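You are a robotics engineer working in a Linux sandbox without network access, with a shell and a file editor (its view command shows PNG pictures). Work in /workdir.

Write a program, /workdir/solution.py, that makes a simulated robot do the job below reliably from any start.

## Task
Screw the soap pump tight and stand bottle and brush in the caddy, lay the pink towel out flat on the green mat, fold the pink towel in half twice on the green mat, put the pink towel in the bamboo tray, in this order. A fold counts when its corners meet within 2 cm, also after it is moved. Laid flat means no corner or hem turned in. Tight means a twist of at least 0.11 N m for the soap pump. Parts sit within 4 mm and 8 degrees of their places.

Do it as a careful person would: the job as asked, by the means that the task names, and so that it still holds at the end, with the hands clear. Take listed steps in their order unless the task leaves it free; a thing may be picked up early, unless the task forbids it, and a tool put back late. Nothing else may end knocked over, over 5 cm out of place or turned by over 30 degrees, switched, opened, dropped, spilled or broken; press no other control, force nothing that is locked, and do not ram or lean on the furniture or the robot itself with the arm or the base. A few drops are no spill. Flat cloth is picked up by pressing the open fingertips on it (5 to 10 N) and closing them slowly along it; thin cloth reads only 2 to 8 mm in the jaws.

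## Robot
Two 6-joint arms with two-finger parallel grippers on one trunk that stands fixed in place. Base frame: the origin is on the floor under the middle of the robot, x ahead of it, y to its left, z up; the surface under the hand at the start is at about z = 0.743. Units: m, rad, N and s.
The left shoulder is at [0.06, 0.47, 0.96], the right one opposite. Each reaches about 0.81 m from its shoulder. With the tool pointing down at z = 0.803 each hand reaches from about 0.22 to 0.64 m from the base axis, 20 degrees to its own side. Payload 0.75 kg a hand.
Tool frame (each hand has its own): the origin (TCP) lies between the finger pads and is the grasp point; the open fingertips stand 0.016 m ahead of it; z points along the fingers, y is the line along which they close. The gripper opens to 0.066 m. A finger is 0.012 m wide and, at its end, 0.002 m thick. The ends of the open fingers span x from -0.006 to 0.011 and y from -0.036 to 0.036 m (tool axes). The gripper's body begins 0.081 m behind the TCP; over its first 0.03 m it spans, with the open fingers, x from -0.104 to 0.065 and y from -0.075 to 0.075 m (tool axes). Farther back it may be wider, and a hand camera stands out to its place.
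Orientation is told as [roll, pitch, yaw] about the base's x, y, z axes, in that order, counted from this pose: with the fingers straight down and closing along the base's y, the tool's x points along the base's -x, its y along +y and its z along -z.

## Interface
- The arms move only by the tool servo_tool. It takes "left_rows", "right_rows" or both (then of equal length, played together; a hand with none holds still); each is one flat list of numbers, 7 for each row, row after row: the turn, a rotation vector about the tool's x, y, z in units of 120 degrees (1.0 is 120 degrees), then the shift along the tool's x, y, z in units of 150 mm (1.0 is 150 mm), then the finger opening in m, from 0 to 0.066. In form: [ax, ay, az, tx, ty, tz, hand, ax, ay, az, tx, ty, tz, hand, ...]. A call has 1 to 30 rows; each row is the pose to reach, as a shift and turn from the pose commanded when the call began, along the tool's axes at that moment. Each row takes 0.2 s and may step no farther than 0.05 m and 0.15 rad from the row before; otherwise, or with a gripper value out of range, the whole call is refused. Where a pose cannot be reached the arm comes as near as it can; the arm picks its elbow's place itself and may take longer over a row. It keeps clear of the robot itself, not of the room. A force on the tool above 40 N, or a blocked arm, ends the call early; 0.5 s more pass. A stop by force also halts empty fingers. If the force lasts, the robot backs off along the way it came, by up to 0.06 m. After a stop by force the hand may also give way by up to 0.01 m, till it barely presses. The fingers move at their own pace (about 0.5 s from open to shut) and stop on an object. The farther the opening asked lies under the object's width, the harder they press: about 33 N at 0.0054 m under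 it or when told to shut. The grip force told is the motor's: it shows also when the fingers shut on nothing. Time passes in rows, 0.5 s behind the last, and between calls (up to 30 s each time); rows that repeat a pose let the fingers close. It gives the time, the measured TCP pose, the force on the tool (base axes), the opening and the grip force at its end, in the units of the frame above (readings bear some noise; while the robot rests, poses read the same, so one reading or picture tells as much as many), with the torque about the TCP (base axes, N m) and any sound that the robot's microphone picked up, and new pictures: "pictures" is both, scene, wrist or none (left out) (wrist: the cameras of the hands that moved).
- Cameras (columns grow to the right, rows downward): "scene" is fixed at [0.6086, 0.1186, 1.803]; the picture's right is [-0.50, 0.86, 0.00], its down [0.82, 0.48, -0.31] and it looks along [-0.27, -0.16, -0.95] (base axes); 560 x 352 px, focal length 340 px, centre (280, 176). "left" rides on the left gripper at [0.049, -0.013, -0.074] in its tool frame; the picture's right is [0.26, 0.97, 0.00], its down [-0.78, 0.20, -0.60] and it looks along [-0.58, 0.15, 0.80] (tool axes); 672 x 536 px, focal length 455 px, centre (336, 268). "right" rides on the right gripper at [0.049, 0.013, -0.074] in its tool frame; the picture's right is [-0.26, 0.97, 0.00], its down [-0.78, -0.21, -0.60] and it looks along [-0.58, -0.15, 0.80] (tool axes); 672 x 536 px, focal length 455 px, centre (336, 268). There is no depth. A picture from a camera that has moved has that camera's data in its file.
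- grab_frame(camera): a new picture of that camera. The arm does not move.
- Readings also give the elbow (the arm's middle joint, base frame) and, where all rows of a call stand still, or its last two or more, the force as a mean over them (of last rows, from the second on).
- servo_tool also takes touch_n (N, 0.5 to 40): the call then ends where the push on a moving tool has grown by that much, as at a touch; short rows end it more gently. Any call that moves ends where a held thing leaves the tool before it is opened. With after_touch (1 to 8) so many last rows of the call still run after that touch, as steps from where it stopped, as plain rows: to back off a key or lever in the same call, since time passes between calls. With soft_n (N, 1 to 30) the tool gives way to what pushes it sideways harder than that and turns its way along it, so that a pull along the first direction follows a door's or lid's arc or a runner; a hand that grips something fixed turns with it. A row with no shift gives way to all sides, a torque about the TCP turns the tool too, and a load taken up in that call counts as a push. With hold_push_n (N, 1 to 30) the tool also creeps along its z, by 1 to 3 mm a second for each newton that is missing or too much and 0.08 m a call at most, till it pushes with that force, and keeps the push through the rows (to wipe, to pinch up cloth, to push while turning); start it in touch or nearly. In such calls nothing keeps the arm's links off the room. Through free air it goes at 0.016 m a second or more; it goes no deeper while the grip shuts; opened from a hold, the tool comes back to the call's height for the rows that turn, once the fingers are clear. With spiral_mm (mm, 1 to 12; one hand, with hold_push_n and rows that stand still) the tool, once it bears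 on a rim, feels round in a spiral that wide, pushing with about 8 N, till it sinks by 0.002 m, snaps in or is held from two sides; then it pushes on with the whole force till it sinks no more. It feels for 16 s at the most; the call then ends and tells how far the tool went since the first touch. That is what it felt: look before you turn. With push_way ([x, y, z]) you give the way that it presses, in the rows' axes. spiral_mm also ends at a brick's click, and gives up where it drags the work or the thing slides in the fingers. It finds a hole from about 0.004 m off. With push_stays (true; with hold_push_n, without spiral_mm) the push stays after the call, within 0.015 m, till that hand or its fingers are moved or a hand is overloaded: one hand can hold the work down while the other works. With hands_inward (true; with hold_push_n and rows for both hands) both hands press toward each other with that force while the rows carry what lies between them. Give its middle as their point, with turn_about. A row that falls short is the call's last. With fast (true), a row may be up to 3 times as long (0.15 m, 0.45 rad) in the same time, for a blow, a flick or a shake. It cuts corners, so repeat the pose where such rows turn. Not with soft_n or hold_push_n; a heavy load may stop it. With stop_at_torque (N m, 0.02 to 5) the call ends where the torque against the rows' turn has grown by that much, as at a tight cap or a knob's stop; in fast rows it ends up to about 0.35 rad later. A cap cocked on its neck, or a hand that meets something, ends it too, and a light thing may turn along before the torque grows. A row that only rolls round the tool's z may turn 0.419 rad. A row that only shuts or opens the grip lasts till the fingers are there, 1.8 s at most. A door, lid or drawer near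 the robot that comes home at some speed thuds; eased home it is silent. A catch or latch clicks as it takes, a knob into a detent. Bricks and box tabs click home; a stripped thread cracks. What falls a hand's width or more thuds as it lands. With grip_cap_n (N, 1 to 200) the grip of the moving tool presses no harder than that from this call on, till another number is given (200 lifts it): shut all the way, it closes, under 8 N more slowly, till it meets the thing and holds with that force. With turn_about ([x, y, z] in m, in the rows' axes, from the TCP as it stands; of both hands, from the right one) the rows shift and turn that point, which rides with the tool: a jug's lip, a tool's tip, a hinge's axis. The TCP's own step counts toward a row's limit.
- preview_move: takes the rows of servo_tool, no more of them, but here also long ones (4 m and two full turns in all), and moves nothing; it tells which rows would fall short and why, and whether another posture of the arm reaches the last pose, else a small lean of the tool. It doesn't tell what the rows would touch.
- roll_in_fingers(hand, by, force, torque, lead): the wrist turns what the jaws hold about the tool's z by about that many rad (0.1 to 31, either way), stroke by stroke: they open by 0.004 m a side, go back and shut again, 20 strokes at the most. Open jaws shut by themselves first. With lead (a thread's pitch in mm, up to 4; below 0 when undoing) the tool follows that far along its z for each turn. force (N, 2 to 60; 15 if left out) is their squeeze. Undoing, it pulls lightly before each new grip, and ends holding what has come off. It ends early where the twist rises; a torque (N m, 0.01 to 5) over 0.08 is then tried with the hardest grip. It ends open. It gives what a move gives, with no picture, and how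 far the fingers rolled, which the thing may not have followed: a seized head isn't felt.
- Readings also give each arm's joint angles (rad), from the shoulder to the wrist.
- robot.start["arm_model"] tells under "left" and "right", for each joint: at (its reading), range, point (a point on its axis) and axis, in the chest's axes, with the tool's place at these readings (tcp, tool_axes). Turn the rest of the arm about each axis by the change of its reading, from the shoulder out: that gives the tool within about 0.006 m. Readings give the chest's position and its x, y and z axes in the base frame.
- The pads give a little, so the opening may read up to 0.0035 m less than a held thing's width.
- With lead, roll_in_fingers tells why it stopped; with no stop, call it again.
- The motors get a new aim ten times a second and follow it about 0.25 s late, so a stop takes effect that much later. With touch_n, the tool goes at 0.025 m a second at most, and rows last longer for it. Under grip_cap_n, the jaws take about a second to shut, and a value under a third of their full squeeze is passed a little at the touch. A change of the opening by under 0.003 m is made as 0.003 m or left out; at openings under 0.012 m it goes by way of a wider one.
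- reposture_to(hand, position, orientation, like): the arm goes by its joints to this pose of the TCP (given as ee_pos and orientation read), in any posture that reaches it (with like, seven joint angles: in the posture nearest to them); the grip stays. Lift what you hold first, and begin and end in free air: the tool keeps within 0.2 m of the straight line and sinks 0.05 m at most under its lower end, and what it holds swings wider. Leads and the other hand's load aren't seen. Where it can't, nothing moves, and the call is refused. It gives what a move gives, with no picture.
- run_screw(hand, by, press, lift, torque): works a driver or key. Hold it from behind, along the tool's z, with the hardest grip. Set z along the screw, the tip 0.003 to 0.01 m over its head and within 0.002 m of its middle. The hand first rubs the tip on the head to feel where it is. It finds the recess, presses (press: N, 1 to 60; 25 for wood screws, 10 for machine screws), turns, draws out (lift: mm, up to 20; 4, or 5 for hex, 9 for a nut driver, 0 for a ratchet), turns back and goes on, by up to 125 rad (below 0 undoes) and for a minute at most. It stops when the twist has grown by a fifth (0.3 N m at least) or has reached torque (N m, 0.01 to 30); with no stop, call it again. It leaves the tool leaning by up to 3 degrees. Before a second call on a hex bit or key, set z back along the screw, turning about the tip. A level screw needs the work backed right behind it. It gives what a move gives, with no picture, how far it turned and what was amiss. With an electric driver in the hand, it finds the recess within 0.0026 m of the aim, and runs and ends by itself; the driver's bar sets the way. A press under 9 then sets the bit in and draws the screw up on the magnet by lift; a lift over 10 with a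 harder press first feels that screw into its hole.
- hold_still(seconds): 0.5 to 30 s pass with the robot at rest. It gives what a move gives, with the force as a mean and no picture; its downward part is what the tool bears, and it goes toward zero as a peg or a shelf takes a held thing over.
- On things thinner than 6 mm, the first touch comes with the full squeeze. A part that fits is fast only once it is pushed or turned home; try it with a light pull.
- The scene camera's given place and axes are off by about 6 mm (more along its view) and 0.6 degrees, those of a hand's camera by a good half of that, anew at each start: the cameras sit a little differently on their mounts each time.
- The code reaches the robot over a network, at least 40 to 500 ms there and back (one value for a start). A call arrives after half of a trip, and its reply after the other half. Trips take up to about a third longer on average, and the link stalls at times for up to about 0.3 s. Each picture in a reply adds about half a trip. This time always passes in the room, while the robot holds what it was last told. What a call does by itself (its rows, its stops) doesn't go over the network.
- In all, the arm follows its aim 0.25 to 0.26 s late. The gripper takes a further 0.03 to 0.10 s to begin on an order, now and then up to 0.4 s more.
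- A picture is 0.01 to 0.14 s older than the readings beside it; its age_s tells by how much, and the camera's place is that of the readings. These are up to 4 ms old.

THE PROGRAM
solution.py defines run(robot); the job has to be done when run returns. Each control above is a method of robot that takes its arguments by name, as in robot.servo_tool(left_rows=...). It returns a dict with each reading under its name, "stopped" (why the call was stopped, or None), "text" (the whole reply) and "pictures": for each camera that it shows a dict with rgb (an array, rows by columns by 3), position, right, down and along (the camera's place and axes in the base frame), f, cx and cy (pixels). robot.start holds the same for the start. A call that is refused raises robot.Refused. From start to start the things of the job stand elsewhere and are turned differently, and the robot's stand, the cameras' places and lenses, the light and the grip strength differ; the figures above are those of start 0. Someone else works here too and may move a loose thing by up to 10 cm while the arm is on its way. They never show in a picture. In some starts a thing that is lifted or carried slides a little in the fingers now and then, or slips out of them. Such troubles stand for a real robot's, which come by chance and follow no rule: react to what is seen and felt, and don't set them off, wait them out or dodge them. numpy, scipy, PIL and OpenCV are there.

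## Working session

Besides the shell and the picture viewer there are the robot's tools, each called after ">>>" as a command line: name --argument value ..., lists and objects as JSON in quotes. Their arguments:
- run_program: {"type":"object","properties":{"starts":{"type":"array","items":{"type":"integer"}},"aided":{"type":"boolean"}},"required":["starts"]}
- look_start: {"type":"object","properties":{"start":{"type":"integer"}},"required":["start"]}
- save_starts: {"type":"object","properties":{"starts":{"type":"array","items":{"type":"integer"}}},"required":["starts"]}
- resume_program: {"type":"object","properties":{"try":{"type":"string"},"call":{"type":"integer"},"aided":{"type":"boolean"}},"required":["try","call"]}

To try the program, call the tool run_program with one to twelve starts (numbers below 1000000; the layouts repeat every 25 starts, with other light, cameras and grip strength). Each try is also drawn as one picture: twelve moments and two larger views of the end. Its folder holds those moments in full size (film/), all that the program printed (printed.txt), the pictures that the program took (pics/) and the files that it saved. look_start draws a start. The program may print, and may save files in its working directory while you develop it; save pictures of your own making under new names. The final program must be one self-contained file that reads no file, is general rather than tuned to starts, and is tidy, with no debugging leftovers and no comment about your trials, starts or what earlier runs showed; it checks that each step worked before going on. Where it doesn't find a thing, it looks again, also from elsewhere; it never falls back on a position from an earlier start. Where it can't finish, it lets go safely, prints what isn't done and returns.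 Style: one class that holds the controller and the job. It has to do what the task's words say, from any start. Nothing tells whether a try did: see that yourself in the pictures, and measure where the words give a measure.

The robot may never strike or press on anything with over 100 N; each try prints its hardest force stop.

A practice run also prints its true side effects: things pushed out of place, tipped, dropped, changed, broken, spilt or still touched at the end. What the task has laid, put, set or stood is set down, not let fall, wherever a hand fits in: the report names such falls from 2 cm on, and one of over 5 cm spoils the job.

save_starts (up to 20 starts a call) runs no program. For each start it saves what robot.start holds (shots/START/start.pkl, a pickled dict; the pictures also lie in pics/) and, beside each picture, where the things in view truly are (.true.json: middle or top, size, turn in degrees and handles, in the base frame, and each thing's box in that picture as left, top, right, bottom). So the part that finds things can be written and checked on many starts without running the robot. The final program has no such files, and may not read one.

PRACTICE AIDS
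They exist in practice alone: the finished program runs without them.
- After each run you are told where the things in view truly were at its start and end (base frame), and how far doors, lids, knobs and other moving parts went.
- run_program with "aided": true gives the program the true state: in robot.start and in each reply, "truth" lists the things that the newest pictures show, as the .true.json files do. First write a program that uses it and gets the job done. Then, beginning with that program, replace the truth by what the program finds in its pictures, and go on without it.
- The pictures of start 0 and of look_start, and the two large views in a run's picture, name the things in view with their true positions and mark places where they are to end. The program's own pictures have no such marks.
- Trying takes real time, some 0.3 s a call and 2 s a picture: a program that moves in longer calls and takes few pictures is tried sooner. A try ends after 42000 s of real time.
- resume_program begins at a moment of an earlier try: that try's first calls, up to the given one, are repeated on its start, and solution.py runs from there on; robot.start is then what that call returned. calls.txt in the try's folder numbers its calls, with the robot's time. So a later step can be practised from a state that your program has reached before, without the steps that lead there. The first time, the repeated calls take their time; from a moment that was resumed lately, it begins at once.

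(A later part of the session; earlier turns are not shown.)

```bash
cd /workdir/dev; cat /tmp/t3.py; cat /tmp/t5.py; python3 /tmp/t3.py 99 2>&1 | cut -c1-150; python3 /tmp/t5.py 2>&1 | cut -c1-170
```

```text
import sys; sys.path.insert(0,'/workdir/dev')
from mock import *
Mock.resync=lambda s,h:None
Mock.side_looks=lambda s,top,*a:(s.watch("right",top,.22,.95,1.5),s.watch("right",top,.17,.85,2.7))
def mask(x,y,sx,sy,yaw=0):
    L=(GRID-[x,y,0])@about_z(yaw); return (abs(L[...,0])<sx/2)&(abs(L[...,1])<sy/2)
for k,mat in enumerate([(.38,-.005,0),(.43,.045,0),(.43,-.005,0),(.38,.045,0)]*3):
    j=Mock(mat); j.loud=k==int(sys.argv[1]); j.scene=None
    j.things={FILLED.name:(j.on_mat(-.08,.315,0.0),about_z(k))}
    j.notice=lambda *a,**k:True; j.things['tray']=(j.on_mat(-.01,-.39,-.003),np.eye(3))
    xc=mat[0]+np.clip(.4-mat[0],-.022,.022); yc=mat[1]-.01; yaw=[0,.1,-.1][k//4]
    lib.stack_corner=lambda v,g,w:(g-.004*w[0]-.002*w[1],g+.005*w[0])
    try:
        cs=j.fold_long(sheet_of(mask(xc,yc,.297,.435,yaw))); j.lay_again({h:c.top for h,c in cs.items()},-1,2); corners={h:c.outer for h,c in cs.items()}; j.say('--- fold2')
        heap=mask(xc-.08,.045,.155,.22,yaw); base=mask(xc-.08,.045,.155,.22,yaw); lib.cloth_map=lambda v,z:(heap,~heap)
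        c=j.fold_across(corners); j.say('--- stow')
        chk=j.check_stowed
        def check(c,fl,fr):
            heap[:]=mask(*fl[:2],.22,.16); chk(c,fl,fr)
        j.check_stowed=check; j.stow(c)
        print(k,round(j.t),'maxstep',[round(np.abs(np.diff(j.trail[h],axis=0)).max(),2) for h in HANDS])
    except RuntimeError as e:
        import traceback; print(k,e,[f.name for f in traceback.extract_tb(e.__traceback__)])
import sys,json,glob; sys.path.insert(0,'/workdir/dev')
from mock import *
for st in range(25):
    T={t['name']:t for t in json.load(open(glob.glob(f'/workdir/shots/{st}/pics/*scene*.true.json')[0]))['things']}
    if 'stone caddy' not in T: print(st,'?'); continue
    j=Mock((*T['green mat']['top'][:2],0)); j.loud=False
    cad=(at_height(T['stone caddy']['centre'],.74),about_z(np.radians(T['stone caddy']['yaw']+90))); j.things={FILLED.name:cad}
    b=placed(cad,HOLES[DISPENSER.name])-j.on_mat(0,0); o=[]
    for dy in (-.02,-.005,.01):
      for dx in (-.02,.02):
        c=j.on_mat(np.clip(.4-j.mat[0],-.02,.02)-.14+dx,.217+dy)
        try:
            g=j.edge_grip('left',c+[.055,-.002,0],level(np.pi/2),roll=.17,layer=2); o.append('%.2f/%3d'%(abs(g.axes[2,1]),np.degrees(np.arcsin(g.axes[2,0]))))
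        except RuntimeError: o.append('  FAIL  ')
    print(st,mm(b[:2]),*o)
/workdir/dev/mock.py:26: RuntimeWarning: invalid value encountered in arccos
  P,R=s.goal(h); s.say(h,len(p)-1,'tip',mm(P+R@FINGERTIP),'lean %.0f'%np.degrees(np.arccos(-R[2,2])),'q',p[-1],'maxstep %.2f'%np.abs(np.diff(p,axis=0)
0 138 maxstep [np.float64(0.24), np.float64(0.22)]
1 136 maxstep [np.float64(0.24), np.float64(0.22)]
2 137 maxstep [np.float64(0.18), np.float64(0.22)]
3 137 maxstep [np.float64(0.21), np.float64(0.21)]
4 138 maxstep [np.float64(0.22), np.float64(0.22)]
5 137 maxstep [np.float64(0.24), np.float64(0.22)]
6 137 maxstep [np.float64(0.18), np.float64(0.22)]
7 137 maxstep [np.float64(0.21), np.float64(0.21)]
8 138 maxstep [np.float64(0.19), np.float64(0.26)]
9 137 maxstep [np.float64(0.24), np.float64(0.21)]
10 138 maxstep [np.float64(0.18), np.float64(0.21)]
11 the left hand cannot reach [0.327 0.219 0.743] ['<module>', 'fold_across', 'edge_grip', 'pinch_axes']
0 [-27.1 338.4] 0.17/  0 0.17/  0 0.17/  0 0.17/  0 0.17/  0 0.17/-15
1 [-54.  330.5] 0.17/  0 0.17/  0 0.17/  0 0.17/  0 0.17/-11 0.17/ 19
2 [-32. 331.] 0.17/  0 0.17/  0 0.17/  0 0.17/  0 0.17/ -7 0.17/-19
3 [-50.8 326.7] 0.17/  0 0.17/  0 0.17/ -7 0.17/-15 0.17/ -3 0.17/-50
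4 [ 23.6 399. ] 0.17/  0 0.17/  0 0.17/  0 0.17/  0 0.17/  0 0.17/  0
5 [-66.2 331.3] 0.17/  0 0.17/  0 0.17/  0 0.17/  0 0.17/-15 0.17/ 15
6 [-69.8 357.7] 0.17/  0 0.17/  0 0.17/  0 0.17/  0 0.17/  0 0.17/  0
7 [-32.1 325.9] 0.17/  0 0.17/  0 0.17/-11 0.17/-15 0.17/ -3 0.17/ -7
8 [-59.  324.5] 0.17/  0 0.17/  0 0.17/-15 0.17/ 19 0.17/ -7 0.17/  7
9 [-57.8 356.7] 0.17/  0 0.17/  0 0.17/  0 0.17/  0 0.17/  0 0.17/  0
10 [-54. 341.] 0.17/  0 0.17/  0 0.17/  0 0.17/  0 0.17/-15 0.17/ 19
11 [-69.9 327.7] 0.17/  0 0.17/  0 0.17/-15 0.17/ 11 0.17/ -7 0.17/  7
12 [-65.1 328.1] 0.17/  0 0.17/  0 0.17/  7 0.17/ 15 0.17/ -7 0.17/  7
13 [-51.3 344.8] 0.17/  0 0.17/  0 0.17/  0 0.17/  0 0.17/  0 0.17/  0
14 [-60.  327.5] 0.17/  0 0.17/  0 0.17/ -7 0.17/-15 0.17/ -3 0.17/-50
15 [-36.  314.5] 0.17/  0 0.17/  3 0.17/ -7 0.17/-19 0.08/  0 0.08/ -7
16 [-102.6  316.7] 0.17/  0 0.17/  0 0.17/ 15 0.17/ 15 0.08/  0 0.17/ 19
17 [-65. 330.] 0.17/  0 0.17/  0 0.17/  0 0.17/  0 0.17/-15 0.17/ 15
18 [-55. 311.] 0.17/ -7 0.17/-15 0.17/ -3 0.17/-50 0.00/  0 0.17/-50
19 [-57.9 320.7] 0.17/  0 0.17/  0 0.17/ -3 0.17/-47 0.08/  0 0.17/-50
20 [-72.  312.5] 0.17/-15 0.17/ 11 0.17/ -7 0.17/  7 0.00/  0 0.00/  0
21 [-50. 320.] 0.17/  0 0.17/  0 0.17/  3 0.17/ 19 0.08/  0 0.08/  0
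22 [-23.4 371.3] 0.17/  0 0.17/  0 0.17/  0 0.17/  0 0.17/  0 0.17/  0
23 [-64.2 341.9] 0.17/  0 0.17/  0 0.17/  0 0.17/  0 0.17/-15 0.17/ 15
24 [-42.  339.6] 0.17/  0 0.17/  0 0.17/  0 0.17/  0 0.17/-15 0.17/-23
```

>>> run_program --starts '[400,401,402,403,404,405,406,407,408,409,410,411]' --aided true

```text
start 400: the program ran to its end; ended at 1227 s after 743 calls; force stops 0; side effects: guest towel is still touched; picture: runs/029_start400/film.png
truly, at the start (base frame, m): stone caddy middle [0.323, 0.336, 0.757], turned -95.0 degrees; soap bottle middle [0.48, 0.389, 0.794], turned 145.0 degrees; nail brush middle [0.439, 0.316, 0.773], turned -94.0 degrees; soap pump middle [0.336, 0.429, 0.753], turned 58.0 degrees; pink towel middle [0.608, -0.288, 0.766], its own corners [[0.627, -0.371, 0.743], [0.671, -0.278, 0.743], [0.59, -0.146, 0.743], [0.65, -0.344, 0.805]], 20% lying open; green mat top [0.38, -0.005, 0.743], turned -90.0 degrees; towel tray top [0.37, -0.395, 0.746], turned -90.0 degrees
truly, at the end (base frame, m): stone caddy middle [0.323, 0.336, 0.757], turned -95.0 degrees; soap bottle middle [0.353, 0.334, 0.804], turned 31.0 degrees; nail brush middle [0.286, 0.339, 0.783], turned 33.0 degrees; soap pump middle [0.353, 0.328, 0.867], turned -7.0 degrees; pink towel middle [0.325, 0.059, 0.758], its own corners [[0.268, 0.02, 0.777], [0.265, 0.01, 0.786], [0.257, -0.05, 0.756], [0.257, -0.051, 0.746]], 26% lying open; green mat top [0.38, -0.005, 0.743], turned -90.0 degrees; towel tray top [0.37, -0.395, 0.746], turned -90.0 degrees; bamboo tray middle [0.37, -0.395, 0.751], turned -90.0 degrees
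[274.1 r1007] IN soap bottle with its pump
[325.5 r1164] IN brush
[326.9 r1166] FILLED
[1180.4 r8774] FLAT 1.0 1
[1204.8 r8902] FOLD1 [[3, -2, 5], [0, -1, 14]]
[1226.5 r9028] FOLD2 71.8 [[0, 0, 0], [0, 1, 10], [8, 61, 40], [11, 71, 31]]
[1226.5 r9028] TIMEUP

start 401: the program ran to its end; ended at 1289 s after 799 calls; force stops 1, the hardest at 41 N; side effects: guest towel is still touched; picture: runs/029_start401/film.png
truly, at the start (base frame, m): stone caddy middle [0.296, 0.326, 0.757], turned -91.0 degrees; soap bottle middle [0.643, 0.304, 0.794], turned 84.0 degrees; nail brush middle [0.383, 0.435, 0.773], turned -124.0 degrees; soap pump middle [0.527, 0.312, 0.753], turned -164.0 degrees; pink towel middle [0.669, -0.269, 0.766], its own corners [[0.662, -0.347, 0.743], [0.742, -0.282, 0.743], [0.706, -0.124, 0.743], [0.702, -0.325, 0.813]], 20% lying open; green mat top [0.38, -0.005, 0.743], turned -90.0 degrees; towel tray top [0.37, -0.395, 0.746], turned -90.0 degrees; bamboo tray middle [0.37, -0.395, 0.751], turned -90.0 degrees
truly, at the end (base frame, m): stone caddy middle [0.296, 0.326, 0.757], turned -91.0 degrees; nail brush middle [0.26, 0.326, 0.783], turned -107.0 degrees; pink towel middle [0.615, -0.034, 0.937], its own corners [[0.585, 0.184, 1.071], [0.615, 0.186, 0.821], [0.597, -0.246, 0.788], [0.601, -0.216, 1.029]], 14% lying open; green mat top [0.38, -0.005, 0.743], turned -90.0 degrees; towel tray top [0.37, -0.395, 0.746], turned -90.0 degrees; bamboo tray middle [0.37, -0.395, 0.751], turned -90.0 degrees
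[281.0 r1031] IN soap bottle with its pump
[318.9 r1151] IN brush
[320.3 r1154] FILLED
[609.6 r4188] FLAT 1.0 -1
[634.0 r4315] FOLD1 [[9, -4, 21], [0, 11, 16]]
[670.4 r4498] FOLD2 13.4 [[0, 0, 0], [-3, 13, 6], [3, 1, 17], [-2, 12, 21]]
[786.1 r5092] TRAY 437.4 [[0, 0, 0], [-225, 97, 3], [-213, 382, 8], [-200, 358, 28]]
[786.1 r5092] RETRY RuntimeError('the towel does not lie folded within the tray') ['put_towel_away', 'put_towel_away', 'stow', 'stow', 'check_stowed']
Attempt 1 to put the towel in the tray failed: the towel does not lie folded within the tray.
[941.4 r6185] FLAT 0.98 1
[966.5 r6343] FOLD1 [[8, -2, 12], [-2, 4, 15]]
[1003.4 r6545] FOLD2 23.9 [[0, 0, 0], [-3, 5, 10], [10, -15, 18], [2, 5, 22]]
[1003.4 r6545] RETRY RuntimeError('the corners of the folded towel lie 23 mm apart') ['put_towel_away', 'put_towel_away', 'fold_across', 'fold_across']
Attempt 2 to fold the towel twice failed: the corners of the folded towel lie 23 mm apart.
[1149.4 r7849] RETRY RuntimeError('the towel slipped from the fingers') ['put_towel_away', 'put_towel_away', 'spread_and_fold', 'spread_towel', 'shake_out', 'lay_out', 'lay_down', 'carry_cloth']
Attempt 3 to lay the towel out flat failed: the towel slipped from the fingers.
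[1289.0 r9028] TIMEUP

start 402: the program crashed; ended at 1185 s after 691 calls; force stops 2, the hardest at 40 N; side effects: none; picture: runs/029_start402/film.png
truly, at the start (base frame, m): stone caddy middle [0.318, 0.327, 0.757], turned -92.0 degrees; soap bottle middle [0.471, 0.311, 0.794], turned -99.0 degrees; nail brush middle [0.373, 0.416, 0.773], turned 129.0 degrees; soap pump middle [0.564, 0.314, 0.753], turned -39.0 degrees; pink towel middle [0.623, -0.268, 0.765], its own corners [[0.632, -0.345, 0.743], [0.689, -0.262, 0.743], [0.626, -0.123, 0.743], [0.663, -0.326, 0.806]], 21% lying open; green mat top [0.38, -0.005, 0.743], turned -90.0 degrees; towel tray top [0.37, -0.395, 0.746], turned -90.0 degrees; bamboo tray middle [0.37, -0.395, 0.751], turned -90.0 degrees
truly, at the end (base frame, m): stone caddy middle [0.318, 0.327, 0.757], turned -92.0 degrees; soap bottle middle [0.349, 0.325, 0.804], turned 158.0 degrees; nail brush middle [0.282, 0.328, 0.783], turned -148.0 degrees; soap pump middle [0.348, 0.32, 0.867], turned -4.0 degrees; pink towel middle [0.358, -0.378, 0.762], its own corners [[0.459, -0.444, 0.749], [0.456, -0.443, 0.755], [0.471, -0.438, 0.759], [0.46, -0.452, 0.764]], 25% lying open; green mat top [0.38, -0.005, 0.743], turned -90.0 degrees; towel tray top [0.37, -0.396, 0.746], turned -90.0 degrees; teal t-shirt middle [0.436, 0.72, 0.742], its own corners (two of the hem, then the upper outer ends) [[0.205, 0.553, 0.742], [0.205, 0.886, 0.742], [0.551, 0.972, 0.743], [0.551, 0.468, 0.743]], the middle of its top edge [0.639, 0.72, 0.742], 100% lying open; bamboo tray middle [0.37, -0.396, 0.751], turned -90.0 degrees
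[312.0 r1081] IN soap bottle with its pump
[362.6 r1241] IN brush
[364.5 r1245] FILLED
[494.9 r2584] FLAT 0.98 -1
[522.4 r2815] FOLD1 [[-3, -5, 14], [-10, 4, 5]]
[563.8 r3132] FOLD2 13.3 [[0, 0, 0], [-11, 4, 1], [-6, -5, 16], [-3, 8, 25]]
[688.2 r4173] TRAY 20.2 [[0, 0, 0], [0, -11, 10], [6, -1, 20], [-3, 9, 27]]
[688.2 r4173] RETRY RuntimeError('the corners of the folded towel have shifted') ['put_towel_away', 'put_towel_away', 'stow', 'stow', 'check_stowed']
Attempt 1 to put the towel in the tray failed: the corners of the folded towel have shifted.
[991.2 r6782] FLAT 0.98 1
[1018.8 r6959] FOLD1 [[6, -3, 19], [1, 2, 15]]
[1060.4 r7243] FOLD2 14.8 [[0, 0, 0], [0, 4, 6], [2, -6, 13], [-5, 7, 27]]
[1182.1 r8021] TRAY 17.8 [[0, 0, 0], [-3, 1, 6], [12, 6, 10], [1, -8, 15]]
[1182.1 r8021] SUCCESS
[1182.1 r8021] RETRY RuntimeError('again') ['put_towel_away']
Traceback (most recent call last):
  File "solution.py", line 2072, in persist
    return step(*arguments)
  File "solution.py", line 2256, in put_towel_away
    super().put_towel_away(); self.say('SUCCESS'); raise RuntimeError('again')
                                                   ^^^^^^^^^^^^^^^^^^^^^^^^^^^
RuntimeError: again

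During handling of the above exception, another exception occurred:

Traceback (most recent call last):
  File "solution.py", line 2264, in run
    j.persist(j.drop_towel,j.put_towel_away,attempts=10)
    ~~~~~~~~~^^^^^^^^^^^^^^^^^^^^^^^^^^^^^^^^^^^^^^^^^^^
  File "solution.py", line 2075, in persist
    print(f"Attempt {attempt} to {STEPS[self.steps_done]} failed: {failure}.")
                                  ~~~~~^^^^^^^^^^^^^^^^^
IndexError: tuple index out of range

start 403: the program ran to its end; ended at 1214 s after 783 calls; force stops 0; side effects: guest towel is still touched; picture: runs/029_start403/film.png
truly, at the start (base frame, m): stone caddy middle [0.351, 0.332, 0.757], turned -110.0 degrees; soap bottle middle [0.636, 0.335, 0.794], turned -66.0 degrees; nail brush middle [0.465, 0.317, 0.773], turned 95.0 degrees; soap pump middle [0.538, 0.422, 0.753], turned -82.0 degrees; pink towel middle [0.644, -0.282, 0.765], its own corners [[0.685, -0.366, 0.743], [0.707, -0.257, 0.743], [0.628, -0.142, 0.743], [0.687, -0.354, 0.796]], 21% lying open; green mat top [0.43, -0.005, 0.743], turned -90.0 degrees; towel tray top [0.42, -0.395, 0.746], turned -90.0 degrees; bamboo tray middle [0.42, -0.395, 0.751], turned -90.0 degrees
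truly, at the end (base frame, m): stone caddy middle [0.351, 0.332, 0.757], turned -110.0 degrees; soap bottle middle [0.423, -0.015, 0.768], turned 19.0 degrees; soap pump middle [0.446, -0.074, 0.763], turned 19.0 degrees; pink towel middle [0.614, -0.025, 0.903], its own corners [[0.606, 0.192, 1.027], [0.596, 0.19, 0.767], [0.596, -0.241, 0.763], [0.612, -0.243, 1.015]], 10% lying open; green mat top [0.43, -0.005, 0.743], turned -90.0 degrees; towel tray top [0.432, -0.412, 0.746], turned -96.0 degrees; bamboo tray middle [0.432, -0.412, 0.751], turned -96.0 degrees
[246.2 r 917] TOPPLED [[0.328, -0.045, 0.768], 90, -172.0]
[246.2 r 917] RETRY RuntimeError('toppled') ['stand_in_caddy', 'topple']
Attempt 1 to stand the bottle in the caddy failed: toppled.
[278.8 r 994] RETRY RuntimeError('the soap bottle with its pump was not found') ['stand_in_caddy', 'stand_in_caddy', 'set_upright', 'locate']
Attempt 2 to stand the bottle in the caddy failed: the soap bottle with its pump was not found.
[308.4 r1071] RETRY RuntimeError('the soap bottle with its pump was not found') ['stand_in_caddy', 'stand_in_caddy', 'set_upright', 'locate']
Attempt 3 to stand the bottle in the caddy failed: the soap bottle with its pump was not found.
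[339.2 r1152] RETRY RuntimeError('the soap bottle with its pump was not found') ['stand_in_caddy', 'stand_in_caddy', 'set_upright', 'locate']
Attempt 4 to stand the bottle in the caddy failed: the soap bottle with its pump was not found.
[340.9 r1155] FAILED 4 attempts have failed
[395.4 r1479] RETRY RuntimeError('the towel slipped from the fingers') ['put_towel_away', 'put_towel_away', 'spread_and_fold', 'spread_towel', 'shake_out', 'lay_down', 'carry_cloth']
Attempt 1 to lay the towel out flat failed: the towel slipped from the fingers.
[974.0 r7371] RETRY RuntimeError('the towel does not come to lie flat') ['put_towel_away', 'put_towel_away', 'spread_and_fold', 'spread_towel']
Attempt 2 to lay the towel out flat failed: the towel does not come to lie flat.
[1154.6 r8663] RETRY RuntimeError('the towel does not come to lie flat') ['put_towel_away', 'put_towel_away', 'spread_and_fold', 'spread_towel']
Attempt 3 to lay the towel out flat failed: the towel does not come to lie flat.
[1213.4 r9004] TIMEUP

start 404: the program ran to its end; ended at 1197 s after 773 calls; force stops 0; side effects: guest towel is still touched; picture: runs/029_start404/film.png
truly, at the start (base frame, m): stone caddy middle [0.452, 0.424, 0.757], turned -177.0 degrees; soap bottle middle [0.387, 0.31, 0.794], turned -93.0 degrees; nail brush middle [0.651, 0.266, 0.773], turned -64.0 degrees; soap pump middle [0.63, 0.415, 0.753], turned -33.0 degrees; pink towel middle [0.634, -0.274, 0.769], its own corners [[0.618, -0.348, 0.742], [0.701, -0.291, 0.743], [0.667, -0.14, 0.743], [0.673, -0.276, 0.807]], 18% lying open; green mat top [0.43, -0.005, 0.743], turned -90.0 degrees; towel tray top [0.42, -0.395, 0.746], turned -90.0 degrees
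truly, at the end (base frame, m): stone caddy middle [0.452, 0.424, 0.757], turned -177.0 degrees; soap bottle middle [0.454, 0.394, 0.804], turned -102.0 degrees; nail brush middle [0.45, 0.46, 0.783], turned -103.0 degrees; soap pump middle [0.46, 0.394, 0.867], turned 92.0 degrees; pink towel middle [0.385, 0.094, 1.279], its own corners [[0.399, 0.103, 1.05], [0.377, 0.061, 1.1], [0.321, 0.152, 1.407], [0.368, 0.141, 1.404]], 10% lying open; green mat top [0.43, -0.005, 0.743], turned -90.0 degrees; towel tray top [0.42, -0.395, 0.746], turned -90.0 degrees
[257.8 r 957] IN soap bottle with its pump
[266.1 r 983] TOPPLED [[0.634, 0.238, 0.773], 0, -47.0]
[266.1 r 983] RETRY RuntimeError('toppled') ['stand_in_caddy', 'topple']
Attempt 1 to stand the brush in the caddy failed: toppled.
[313.2 r1119] IN brush
[314.4 r1122] FILLED
[610.6 r4210] FLAT 0.97 -1
[634.3 r4334] FOLD1 [[8, -5, 16], [2, 0, 19]]
[668.6 r4517] FOLD2 21.0 [[0, 0, 0], [-2, -1, 6], [4, -12, 13], [-5, 7, 21]]
[668.6 r4517] RETRY RuntimeError('the corners of the folded towel lie 19 mm apart') ['put_towel_away', 'put_towel_away', 'fold_across', 'fold_across']
Attempt 1 to fold the towel twice failed: the corners of the folded towel lie 19 mm apart.
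[958.0 r6909] FLAT 0.98 1
[981.8 r7068] FOLD1 [[19, 5, 11], [0, 9, 18]]
[981.8 r7068] REOPEN
[1197.2 r9051] TIMEUP

start 405: the program ran to its end; ended at 1369 s after 897 calls; force stops 0; side effects: guest towel is still touched; picture: runs/029_start405/film.png
truly, at the start (base frame, m): stone caddy middle [0.284, 0.33, 0.757], turned -97.0 degrees; soap bottle middle [0.413, 0.376, 0.794], turned -164.0 degrees; nail brush middle [0.353, 0.48, 0.773], turned -92.0 degrees; soap pump middle [0.51, 0.29, 0.753], turned 64.0 degrees; pink towel middle [0.632, -0.25, 0.767], its own corners [[0.628, -0.329, 0.743], [0.698, -0.251, 0.743], [0.63, -0.104, 0.744], [0.694, -0.275, 0.799]], 20% lying open; green mat top [0.38, -0.005, 0.743], turned -90.0 degrees; towel tray top [0.37, -0.395, 0.746], turned -90.0 degrees; bamboo tray middle [0.37, -0.395, 0.751], turned -90.0 degrees
truly, at the end (base frame, m): stone caddy middle [0.284, 0.33, 0.757], turned -97.0 degrees; soap bottle middle [0.315, 0.327, 0.804], turned 32.0 degrees; nail brush middle [0.249, 0.333, 0.783], turned -102.0 degrees; soap pump middle [0.316, 0.332, 0.869], turned 167.0 degrees; pink towel middle [0.399, -0.108, 1.238], its own corners [[0.462, -0.115, 1.012], [0.362, -0.115, 1.022], [0.443, -0.059, 1.412], [0.352, -0.057, 1.344]], 9% lying open; green mat top [0.38, -0.005, 0.743], turned -90.0 degrees; towel tray top [0.374, -0.397, 0.746], turned -91.0 degrees; bamboo tray middle [0.374, -0.397, 0.751], turned -91.0 degrees
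[170.5 r 624] RETRY RuntimeError('interrupted') ['screw_on_pump', 'tighten', 'twist']
Attempt 1 to screw the soap pump tight failed: interrupted.
[299.1 r1045] IN soap bottle with its pump
[340.0 r1164] IN brush
[341.3 r1167] FILLED
[537.9 r3028] FLAT 0.97 1
[561.5 r3195] FOLD1 [[10, -1, 13], [0, 1, 14]]
[597.3 r3487] FOLD2 38.5 [[0, 0, 0], [0, 6, 12], [20, -7, 23], [14, 31, 25]]
[597.3 r3487] RETRY RuntimeError('the corners of the folded towel lie 46 mm apart') ['put_towel_away', 'put_towel_away', 'fold_across', 'fold_across']
Attempt 1 to fold the towel twice failed: the corners of the folded towel lie 46 mm apart.
[776.4 r4894] FLAT 0.98 1
[800.1 r5035] FOLD1 [[2, -4, 13], [3, 0, 15]]
[835.8 r5240] FOLD2 14.3 [[0, 0, 0], [1, 0, 6], [9, -10, 14], [3, 3, 21]]
[959.6 r5858] TRAY 363.8 [[0, 0, 0], [-102, 123, 6], [-92, 352, -3], [-93, 327, 4]]
[959.6 r5858] RETRY RuntimeError('the towel does not lie folded within the tray') ['put_towel_away', 'put_towel_away', 'stow', 'stow', 'check_stowed']
Attempt 2 to put the towel in the tray failed: the towel does not lie folded within the tray.
[1112.7 r7046] FLAT 0.98 1
[1136.4 r7209] FOLD1 [[0, -3, 13], [-4, 7, 8]]
[1136.4 r7209] REOPEN
[1308.7 r8608] RETRY RuntimeError("the towel's corners could not be picked up") ['put_towel_away', 'put_towel_away', 'spread_and_fold', 'spread_towel', 'lay_again', 'lift_edge']
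Attempt 3 to lay the towel out flat failed: the towel's corners could not be picked up.
[1369.2 r9020] TIMEUP

start 406: the program ran to its end; ended at 1350 s after 827 calls; force stops 0; side effects: guest towel is still touched; picture: runs/029_start406/film.png
truly, at the start (base frame, m): stone caddy middle [0.283, 0.34, 0.757], turned -65.0 degrees; soap bottle middle [0.561, 0.325, 0.794], turned -143.0 degrees; nail brush middle [0.466, 0.305, 0.773], turned 9.0 degrees; soap pump middle [0.465, 0.382, 0.753], turned -140.0 degrees; pink towel middle [0.605, -0.322, 0.765], its own corners [[0.577, -0.397, 0.743], [0.674, -0.341, 0.743], [0.676, -0.194, 0.743], [0.582, -0.399, 0.8]], 20% lying open; green mat top [0.38, -0.005, 0.743], turned -90.0 degrees; towel tray top [0.37, -0.395, 0.746], turned -90.0 degrees
truly, at the end (base frame, m): stone caddy middle [0.284, 0.34, 0.757], turned -65.0 degrees; soap bottle middle [0.311, 0.352, 0.804], turned 123.0 degrees; soap pump middle [0.313, 0.347, 0.867], turned 20.0 degrees; pink towel middle [0.36, 0.008, 0.972], its own corners [[0.359, 0.118, 0.821], [0.348, 0.171, 1.102], [0.344, -0.099, 0.872], [0.348, -0.165, 1.107]], 22% lying open; green mat top [0.38, -0.005, 0.743], turned -90.0 degrees; towel tray top [0.37, -0.397, 0.746], turned -91.0 degrees; bamboo tray middle [0.37, -0.397, 0.751], turned -91.0 degrees
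[324.3 r1146] IN soap bottle with its pump
[372.9 r1314] IN brush
[374.4 r1317] FILLED
[505.0 r2603] FLAT 0.98 -1
[530.4 r2830] FOLD1 [[-6, -3, 7], [-11, 1, 12]]
[567.6 r3109] FOLD2 38.3 [[0, 0, 0], [-11, 7, 5], [1, -11, 5], [-9, 26, 18]]
[567.6 r3109] RETRY RuntimeError('the corners of the folded towel lie 40 mm apart') ['put_towel_away', 'put_towel_away', 'fold_across', 'fold_across']
Attempt 1 to fold the towel twice failed: the corners of the folded towel lie 40 mm apart.
[897.0 r5499] FLAT 0.98 1
[922.0 r5623] FOLD1 [[4, 1, 8], [-26, 14, 1]]
[922.0 r5623] REOPEN
[1146.8 r7433] FLAT 0.99 1
[1171.7 r7572] FOLD1 [[1, -1, 11], [4, 3, 6]]
[1208.7 r7795] FOLD2 20.2 [[0, 0, 0], [4, 2, 6], [6, -13, 15], [3, 7, 23]]
[1208.7 r7795] RETRY RuntimeError('the corners of the folded towel lie 22 mm apart') ['put_towel_away', 'put_towel_away', 'fold_across', 'fold_across']
Attempt 2 to fold the towel twice failed: the corners of the folded towel lie 22 mm apart.
[1350.2 r9020] TIMEUP

start 407: the program ran to its end; ended at 1355 s after 704 calls; force stops 1, the hardest at 40 N; side effects: guest towel is still touched; picture: runs/029_start407/film.png
truly, at the start (base frame, m): stone caddy middle [0.318, 0.373, 0.757], turned -94.0 degrees; soap bottle middle [0.557, 0.359, 0.794], turned -137.0 degrees; nail brush middle [0.5, 0.467, 0.773], turned -123.0 degrees; soap pump middle [0.277, 0.465, 0.753], turned -59.0 degrees; pink towel middle [0.621, -0.244, 0.769], its own corners [[0.607, -0.316, 0.743], [0.688, -0.257, 0.743], [0.65, -0.104, 0.743], [0.645, -0.299, 0.805]], 19% lying open; green mat top [0.38, 0.045, 0.743], turned -90.0 degrees; towel tray top [0.37, -0.345, 0.746], turned -90.0 degrees; bamboo tray middle [0.37, -0.345, 0.751], turned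 -90.0 degrees
truly, at the end (base frame, m): stone caddy middle [0.318, 0.373, 0.757], turned -94.0 degrees; soap bottle middle [0.348, 0.371, 0.804], turned 104.0 degrees; nail brush middle [0.282, 0.375, 0.783], turned -131.0 degrees; soap pump middle [0.348, 0.365, 0.867], turned 0.0 degrees; pink towel middle [0.388, -0.088, 1.333], its own corners [[0.331, -0.033, 1.137], [0.376, -0.066, 1.113], [0.282, -0.103, 1.466], [0.333, -0.143, 1.476]], 10% lying open; green mat top [0.38, 0.045, 0.743], turned -90.0 degrees; towel tray top [0.37, -0.345, 0.746], turned -90.0 degrees
[337.4 r1129] IN soap bottle with its pump
[399.1 r1329] IN brush
[401.3 r1333] FILLED
[613.4 r3573] FLAT 0.98 -1
[643.8 r3755] FOLD1 [[-5, -9, 12], [-9, 8, 1]]
[688.4 r4007] FOLD2 13.0 [[0, 0, 0], [-11, 7, 1], [-2, 3, 15], [1, 12, 25]]
[828.6 r4912] TRAY 25.5 [[0, 0, 0], [13, -10, 3], [25, 5, 13], [14, 10, 28]]
[828.6 r4912] RETRY RuntimeError('the corners of the folded towel have shifted') ['put_towel_away', 'put_towel_away', 'stow', 'stow', 'check_stowed']
Attempt 1 to put the towel in the tray failed: the corners of the folded towel have shifted.
[920.0 r5740] RETRY RuntimeError('the towel slipped from the fingers') ['put_towel_away', 'put_towel_away', 'spread_and_fold', 'spread_towel', 'shake_out', 'take_diagonal', 'take_lowest_corner', 'lowest_ray']
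Attempt 2 to lay the towel out flat failed: the towel slipped from the fingers.
[1116.9 r7357] FLAT 0.97 -1
[1146.9 r7488] FOLD1 [[7, -1, 18], [-3, 6, 19]]
[1191.2 r7721] FOLD2 20.6 [[0, 0, 0], [-6, 4, 6], [8, -10, 13], [0, 9, 24]]
[1191.2 r7721] RETRY RuntimeError('the corners of the folded towel lie 21 mm apart') ['put_towel_away', 'put_towel_away', 'fold_across', 'fold_across']
Attempt 3 to fold the towel twice failed: the corners of the folded towel lie 21 mm apart.
[1353.3 r9022] TIMEUP

start 408: the program crashed; ended at 696 s after 531 calls; force stops 1, the hardest at 41 N; side effects: none; picture: runs/029_start408/film.png
truly, at the start (base frame, m): stone caddy middle [0.291, 0.32, 0.757], turned -91.0 degrees; soap bottle middle [0.432, 0.364, 0.794], turned 60.0 degrees; nail brush middle [0.235, 0.408, 0.773], turned -165.0 degrees; soap pump middle [0.649, 0.261, 0.753], turned 78.0 degrees; pink towel middle [0.618, -0.275, 0.768], its own corners [[0.625, -0.35, 0.743], [0.683, -0.265, 0.743], [0.605, -0.134, 0.743], [0.667, -0.306, 0.811]], 18% lying open; green mat top [0.38, -0.005, 0.743], turned -90.0 degrees; towel tray top [0.37, -0.395, 0.746], turned -90.0 degrees; bamboo tray middle [0.37, -0.395, 0.751], turned -90.0 degrees
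truly, at the end (base frame, m): stone caddy middle [0.291, 0.32, 0.757], turned -91.0 degrees; soap bottle middle [0.322, 0.319, 0.804], turned -64.0 degrees; nail brush middle [0.235, 0.408, 0.773], turned -165.0 degrees; soap pump middle [0.322, 0.325, 0.868], turned 177.0 degrees; pink towel middle [0.35, -0.378, 0.763], its own corners [[0.265, -0.444, 0.792], [0.47, -0.455, 0.764], [0.467, -0.464, 0.757], [0.467, -0.456, 0.749]], 24% lying open; green mat top [0.38, -0.005, 0.743], turned -90.0 degrees; towel tray top [0.37, -0.395, 0.746], turned -90.0 degrees; teal t-shirt middle [0.437, 0.72, 0.742], its own corners (two of the hem, then the upper outer ends) [[0.205, 0.553, 0.742], [0.205, 0.886, 0.742], [0.551, 0.972, 0.743], [0.551, 0.467, 0.743]], the middle of its top edge [0.639, 0.72, 0.742], 100% lying open; bamboo tray middle [0.37, -0.395, 0.751], turned -90.0 degrees
[252.2 r 930] IN soap bottle with its pump
[265.1 r 962] RETRY RuntimeError('the brush is not between the fingers') ['stand_in_caddy', 'stand_in_caddy', 'take', 'close_on']
Attempt 1 to stand the brush in the caddy failed: the brush is not between the fingers.
[283.9 r1014] RETRY RuntimeError('the brush is not between the fingers') ['stand_in_caddy', 'stand_in_caddy', 'take', 'close_on']
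Attempt 2 to stand the brush in the caddy failed: the brush is not between the fingers.
[302.4 r1060] RETRY RuntimeError('the brush is not between the fingers') ['stand_in_caddy', 'stand_in_caddy', 'take', 'close_on']
Attempt 3 to stand the brush in the caddy failed: the brush is not between the fingers.
[321.1 r1110] RETRY RuntimeError('the brush is not between the fingers') ['stand_in_caddy', 'stand_in_caddy', 'take', 'close_on']
Attempt 4 to stand the brush in the caddy failed: the brush is not between the fingers.
[324.8 r1118] FAILED 4 attempts have failed
[536.1 r3187] FLAT 0.98 -1
[558.5 r3360] FOLD1 [[-3, -3, 13], [-4, 12, 21]]
[593.4 r3637] FOLD2 15.0 [[0, 0, 0], [-8, 9, 6], [2, 0, 13], [1, 15, 19]]
[695.0 r4357] TRAY 205.3 [[0, 0, 0], [0, -8, 8], [3, 1, 15], [-202, 12, 43]]
[695.0 r4357] SUCCESS
[695.0 r4357] RETRY RuntimeError('again') ['put_towel_away']
Traceback (most recent call last):
  File "solution.py", line 2072, in persist
    return step(*arguments)
  File "solution.py", line 2256, in put_towel_away
    super().put_towel_away(); self.say('SUCCESS'); raise RuntimeError('again')
                                                   ^^^^^^^^^^^^^^^^^^^^^^^^^^^
RuntimeError: again

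During handling of the above exception, another exception occurred:

Traceback (most recent call last):
  File "solution.py", line 2264, in run
    j.persist(j.drop_towel,j.put_towel_away,attempts=10)
    ~~~~~~~~~^^^^^^^^^^^^^^^^^^^^^^^^^^^^^^^^^^^^^^^^^^^
  File "solution.py", line 2075, in persist
    print(f"Attempt {attempt} to {STEPS[self.steps_done]} failed: {failure}.")
                                  ~~~~~^^^^^^^^^^^^^^^^^
IndexError: tuple index out of range

start 409: the program crashed; ended at 1344 s after 736 calls; force stops 0; side effects: none; picture: runs/029_start409/film.png
truly, at the start (base frame, m): stone caddy middle [0.294, 0.362, 0.757], turned -110.0 degrees; soap bottle middle [0.428, 0.371, 0.794], turned -100.0 degrees; nail brush middle [0.642, 0.382, 0.773], turned -155.0 degrees; soap pump middle [0.524, 0.304, 0.753], turned 122.0 degrees; pink towel middle [0.593, -0.274, 0.765], its own corners [[0.622, -0.346, 0.743], [0.662, -0.252, 0.743], [0.585, -0.125, 0.743], [0.643, -0.32, 0.799]], 21% lying open; green mat top [0.38, -0.005, 0.743], turned -90.0 degrees; towel tray top [0.37, -0.395, 0.746], turned -90.0 degrees
truly, at the end (base frame, m): stone caddy middle [0.294, 0.362, 0.757], turned -110.0 degrees; soap bottle middle [0.366, 0.196, 0.768], turned 39.0 degrees; nail brush middle [0.642, 0.382, 0.773], turned -155.0 degrees; soap pump middle [0.401, 0.144, 0.769], turned -141.0 degrees; pink towel middle [0.41, -0.023, 0.751], its own corners [[0.275, -0.243, 0.746], [0.538, -0.231, 0.746], [0.551, 0.199, 0.746], [0.289, 0.193, 0.746]], 88% lying open; green mat top [0.38, -0.005, 0.743], turned -90.0 degrees; towel tray top [0.37, -0.395, 0.746], turned -90.0 degrees; teal t-shirt middle [0.436, 0.72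, 0.742], its own corners (two of the hem, then the upper outer ends) [[0.205, 0.553, 0.742], [0.205, 0.886, 0.742], [0.551, 0.972, 0.743], [0.551, 0.468, 0.743]], the middle of its top edge [0.639, 0.72, 0.742], 100% lying open; bamboo tray middle [0.37, -0.395, 0.751], turned -90.0 degrees
 'lay_again', 'lift_edge', 'edge_grip', 'pinch_axes']
Attempt 4 to lay the towel out flat failed: the left hand cannot reach [0.317 0.155 0.743].
[1021.3 r6588] RETRY RuntimeError('the left hand cannot reach [0.318 0.148 0.743]') ['put_towel_away', 'put_towel_away', 'spread_and_fold', 'spread_towel', 'lay_again', 'lift_edge', 'edge_grip', 'pinch_axes']
Attempt 5 to lay the towel out flat failed: the left hand cannot reach [0.318 0.148 0.743].
[1069.2 r6914] RETRY RuntimeError('the left hand cannot reach [0.333 0.148 0.743]') ['put_towel_away', 'put_towel_away', 'spread_and_fold', 'spread_towel', 'lay_again', 'lift_edge', 'edge_grip', 'pinch_axes']
Attempt 6 to lay the towel out flat failed: the left hand cannot reach [0.333 0.148 0.743].
[1117.1 r7335] RETRY RuntimeError('the left hand cannot reach [0.343 0.148 0.743]') ['put_towel_away', 'put_towel_away', 'spread_and_fold', 'spread_towel', 'lay_again', 'lift_edge', 'edge_grip', 'pinch_axes']
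Attempt 7 to lay the towel out flat failed: the left hand cannot reach [0.343 0.148 0.743].
[1236.5 r8167] RETRY RuntimeError('the left hand cannot reach [0.32  0.174 0.743]') ['put_towel_away', 'put_towel_away', 'spread_and_fold', 'spread_towel', 'lay_again', 'lift_edge', 'edge_grip', 'pinch_axes']
Attempt 8 to lay the towel out flat failed: the left hand cannot reach [0.32  0.174 0.743].
[1284.6 r8509] RETRY RuntimeError('the left hand cannot reach [0.314 0.166 0.743]') ['put_towel_away', 'put_towel_away', 'spread_and_fold', 'spread_towel', 'lay_again', 'lift_edge', 'edge_grip', 'pinch_axes']
Attempt 9 to lay the towel out flat failed: the left hand cannot reach [0.314 0.166 0.743].
[1333.3 r8825] RETRY RuntimeError('the left hand cannot reach [0.322 0.17  0.743]') ['put_towel_away', 'put_towel_away', 'spread_and_fold', 'spread_towel', 'lay_again', 'lift_edge', 'edge_grip', 'pinch_axes']
Attempt 10 to lay the towel out flat failed: the left hand cannot reach [0.322 0.17  0.743].
Traceback (most recent call last):
  File "solution.py", line 2264, in run
    j.persist(j.drop_towel,j.put_towel_away,attempts=10)
    ~~~~~~~~~^^^^^^^^^^^^^^^^^^^^^^^^^^^^^^^^^^^^^^^^^^^
  File "solution.py", line 2080, in persist
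    raise RuntimeError(f"{attempts} attempts have failed")
RuntimeError: 10 attempts have failed

start 410: the program crashed; ended at 506 s after 423 calls; force stops 0; side effects: none; picture: runs/029_start410/film.png
truly, at the start (base frame, m): stone caddy middle [0.296, 0.337, 0.757], turned -92.0 degrees; soap bottle middle [0.631, 0.277, 0.794], turned -26.0 degrees; nail brush middle [0.258, 0.416, 0.773], turned -39.0 degrees; soap pump middle [0.398, 0.43, 0.753], turned -7.0 degrees; pink towel middle [0.569, -0.306, 0.768], its own corners [[0.572, -0.383, 0.743], [0.639, -0.308, 0.743], [0.582, -0.166, 0.743], [0.482, -0.275, 0.816]], 19% lying open; green mat top [0.38, -0.005, 0.743], turned -90.0 degrees; towel tray top [0.37, -0.395, 0.746], turned -90.0 degrees
truly, at the end (base frame, m): stone caddy middle [0.297, 0.337, 0.757], turned -92.0 degrees; soap bottle middle [0.327, 0.335, 0.804], turned -140.0 degrees; nail brush middle [0.261, 0.338, 0.783], turned -28.0 degrees; soap pump middle [0.327, 0.33, 0.867], turned -1.0 degrees; pink towel middle [0.311, -0.05, 0.754], its own corners [[0.51, 0.109, 0.746], [0.218, 0.151, 0.749], [0.24, -0.252, 0.747], [0.349, -0.156, 0.746]], 62% lying open; green mat top [0.38, -0.005, 0.743], turned -90.0 degrees; towel tray top [0.37, -0.395, 0.746], turned -90.0 degrees; bamboo tray middle [0.37, -0.395, 0.751], turned -90.0 degrees; teal t-shirt middle [0.437, 0.72, 0.742], its own corners (two of the hem, then the upper outer ends) [[0.205, 0.553, 0.742], [0.205, 0.886, 0.742], [0.551, 0.972, 0.743], [0.551, 0.467, 0.743]], the middle of its top edge [0.639, 0.72, 0.742], 100% lying open
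_axes']
Attempt 4 to lay the towel out flat failed: the right hand cannot reach [ 0.219 -0.223  0.743].
[465.1 r2238] RETRY RuntimeError('the right hand cannot reach [ 0.218 -0.224  0.743]') ['put_towel_away', 'put_towel_away', 'spread_and_fold', 'spread_towel', 'lay_again', 'lift_edge', 'edge_grip', 'pinch_axes']
Attempt 5 to lay the towel out flat failed: the right hand cannot reach [ 0.218 -0.224  0.743].
[472.1 r2256] RETRY RuntimeError('the right hand cannot reach [ 0.219 -0.223  0.743]') ['put_towel_away', 'put_towel_away', 'spread_and_fold', 'spread_towel', 'lay_again', 'lift_edge', 'edge_grip', 'pinch_axes']
Attempt 6 to lay the towel out flat failed: the right hand cannot reach [ 0.219 -0.223  0.743].
[479.0 r2279] RETRY RuntimeError('the right hand cannot reach [ 0.218 -0.224  0.743]') ['put_towel_away', 'put_towel_away', 'spread_and_fold', 'spread_towel', 'lay_again', 'lift_edge', 'edge_grip', 'pinch_axes']
Attempt 7 to lay the towel out flat failed: the right hand cannot reach [ 0.218 -0.224  0.743].
[485.9 r2303] RETRY RuntimeError('the right hand cannot reach [ 0.219 -0.223  0.743]') ['put_towel_away', 'put_towel_away', 'spread_and_fold', 'spread_towel', 'lay_again', 'lift_edge', 'edge_grip', 'pinch_axes']
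Attempt 8 to lay the towel out flat failed: the right hand cannot reach [ 0.219 -0.223  0.743].
[492.9 r2326] RETRY RuntimeError('the right hand cannot reach [ 0.216 -0.223  0.743]') ['put_towel_away', 'put_towel_away', 'spread_and_fold', 'spread_towel', 'lay_again', 'lift_edge', 'edge_grip', 'pinch_axes']
Attempt 9 to lay the towel out flat failed: the right hand cannot reach [ 0.216 -0.223  0.743].
[500.0 r2350] RETRY RuntimeError('the right hand cannot reach [ 0.219 -0.223  0.743]') ['put_towel_away', 'put_towel_away', 'spread_and_fold', 'spread_towel', 'lay_again', 'lift_edge', 'edge_grip', 'pinch_axes']
Attempt 10 to lay the towel out flat failed: the right hand cannot reach [ 0.219 -0.223  0.743].
Traceback (most recent call last):
  File "solution.py", line 2264, in run
    j.persist(j.drop_towel,j.put_towel_away,attempts=10)
    ~~~~~~~~~^^^^^^^^^^^^^^^^^^^^^^^^^^^^^^^^^^^^^^^^^^^
  File "solution.py", line 2080, in persist
    raise RuntimeError(f"{attempts} attempts have failed")
RuntimeError: 10 attempts have failed

start 411: the program crashed; ended at 975 s after 659 calls; force stops 2, the hardest at 40 N; side effects: none; picture: runs/029_start411/film.png
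truly, at the start (base frame, m): stone caddy middle [0.281, 0.33, 0.757], turned -104.0 degrees; soap bottle middle [0.437, 0.315, 0.794], turned 53.0 degrees; nail brush middle [0.52, 0.417, 0.773], turned 18.0 degrees; soap pump middle [0.413, 0.43, 0.761], turned -62.0 degrees; pink towel middle [0.642, -0.253, 0.767], its own corners [[0.628, -0.326, 0.743], [0.708, -0.266, 0.743], [0.676, -0.116, 0.743], [0.691, -0.308, 0.796]], 19% lying open; green mat top [0.38, -0.005, 0.743], turned -90.0 degrees; towel tray top [0.37, -0.395, 0.746], turned -90.0 degrees; bamboo tray middle [0.37, -0.395, 0.751], turned -90.0 degrees
truly, at the end (base frame, m): stone caddy middle [0.281, 0.33, 0.757], turned -104.0 degrees; soap bottle middle [0.31, 0.322, 0.804], turned -60.0 degrees; nail brush middle [0.246, 0.338, 0.783], turned 5.0 degrees; soap pump middle [0.312, 0.327, 0.867], turned 164.0 degrees; pink towel middle [0.365, -0.387, 0.762], its own corners [[0.449, -0.471, 0.75], [0.453, -0.467, 0.757], [0.462, -0.464, 0.76], [0.452, -0.468, 0.77]], 23% lying open; green mat top [0.38, -0.005, 0.743], turned -90.0 degrees; towel tray top [0.372, -0.395, 0.746], turned -90.0 degrees; teal t-shirt middle [0.437, 0.72, 0.742], its own corners (two of the hem, then the upper outer ends) [[0.205, 0.553, 0.742], [0.205, 0.886, 0.742], [0.551, 0.972, 0.743], [0.551, 0.467, 0.743]], the middle of its top edge [0.639, 0.72, 0.742], 100% lying open; bamboo tray middle [0.372, -0.395, 0.751], turned -90.0 degrees
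[126.8 r 499] RETRY RuntimeError('interrupted') ['screw_on_pump', 'tighten', 'twist']
Attempt 1 to screw the soap pump tight failed: interrupted.
[189.9 r 724] RETRY RuntimeError('the soap pump could not be gripped') ['screw_on_pump', 'tighten', 'regrip_collar']
Attempt 2 to screw the soap pump tight failed: the soap pump could not be gripped.
[326.8 r1168] IN soap bottle with its pump
[368.1 r1310] IN brush
[369.5 r1314] FILLED
[510.0 r2707] FLAT 0.99 1
[534.2 r2899] FOLD1 [[11, 2, 8], [-6, 9, 19]]
[570.3 r3162] FOLD2 28.0 [[0, 0, 0], [-7, 14, 6], [9, -9, 19], [-6, 12, 20]]
[570.3 r3162] RETRY RuntimeError('the corners of the folded towel lie 22 mm apart') ['put_towel_away', 'put_towel_away', 'fold_across', 'fold_across']
Attempt 1 to fold the towel twice failed: the corners of the folded towel lie 22 mm apart.
[800.5 r5044] FLAT 0.98 -1
[824.5 r5181] FOLD1 [[7, -6, 21], [7, 5, 21]]
[860.5 r5375] FOLD2 10.2 [[0, 0, 0], [0, 5, 8], [-1, 2, 15], [-2, 10, 22]]
[973.5 r6114] TRAY 14.8 [[0, 0, 0], [4, 4, 7], [13, 7, 10], [3, 3, 20]]
[973.5 r6114] SUCCESS
[973.5 r6114] RETRY RuntimeError('again') ['put_towel_away']
Traceback (most recent call last):
  File "solution.py", line 2072, in persist
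    return step(*arguments)
  File "solution.py", line 2256, in put_towel_away
    super().put_towel_away(); self.say('SUCCESS'); raise RuntimeError('again')
                                                   ^^^^^^^^^^^^^^^^^^^^^^^^^^^
RuntimeError: again

During handling of the above exception, another exception occurred:

Traceback (most recent call last):
  File "solution.py", line 2264, in run
    j.persist(j.drop_towel,j.put_towel_away,attempts=10)
    ~~~~~~~~~^^^^^^^^^^^^^^^^^^^^^^^^^^^^^^^^^^^^^^^^^^^
  File "solution.py", line 2075, in persist
    print(f"Attempt {attempt} to {STEPS[self.steps_done]} failed: {failure}.")
                                  ~~~~~^^^^^^^^^^^^^^^^^
IndexError: tuple index out of range
```

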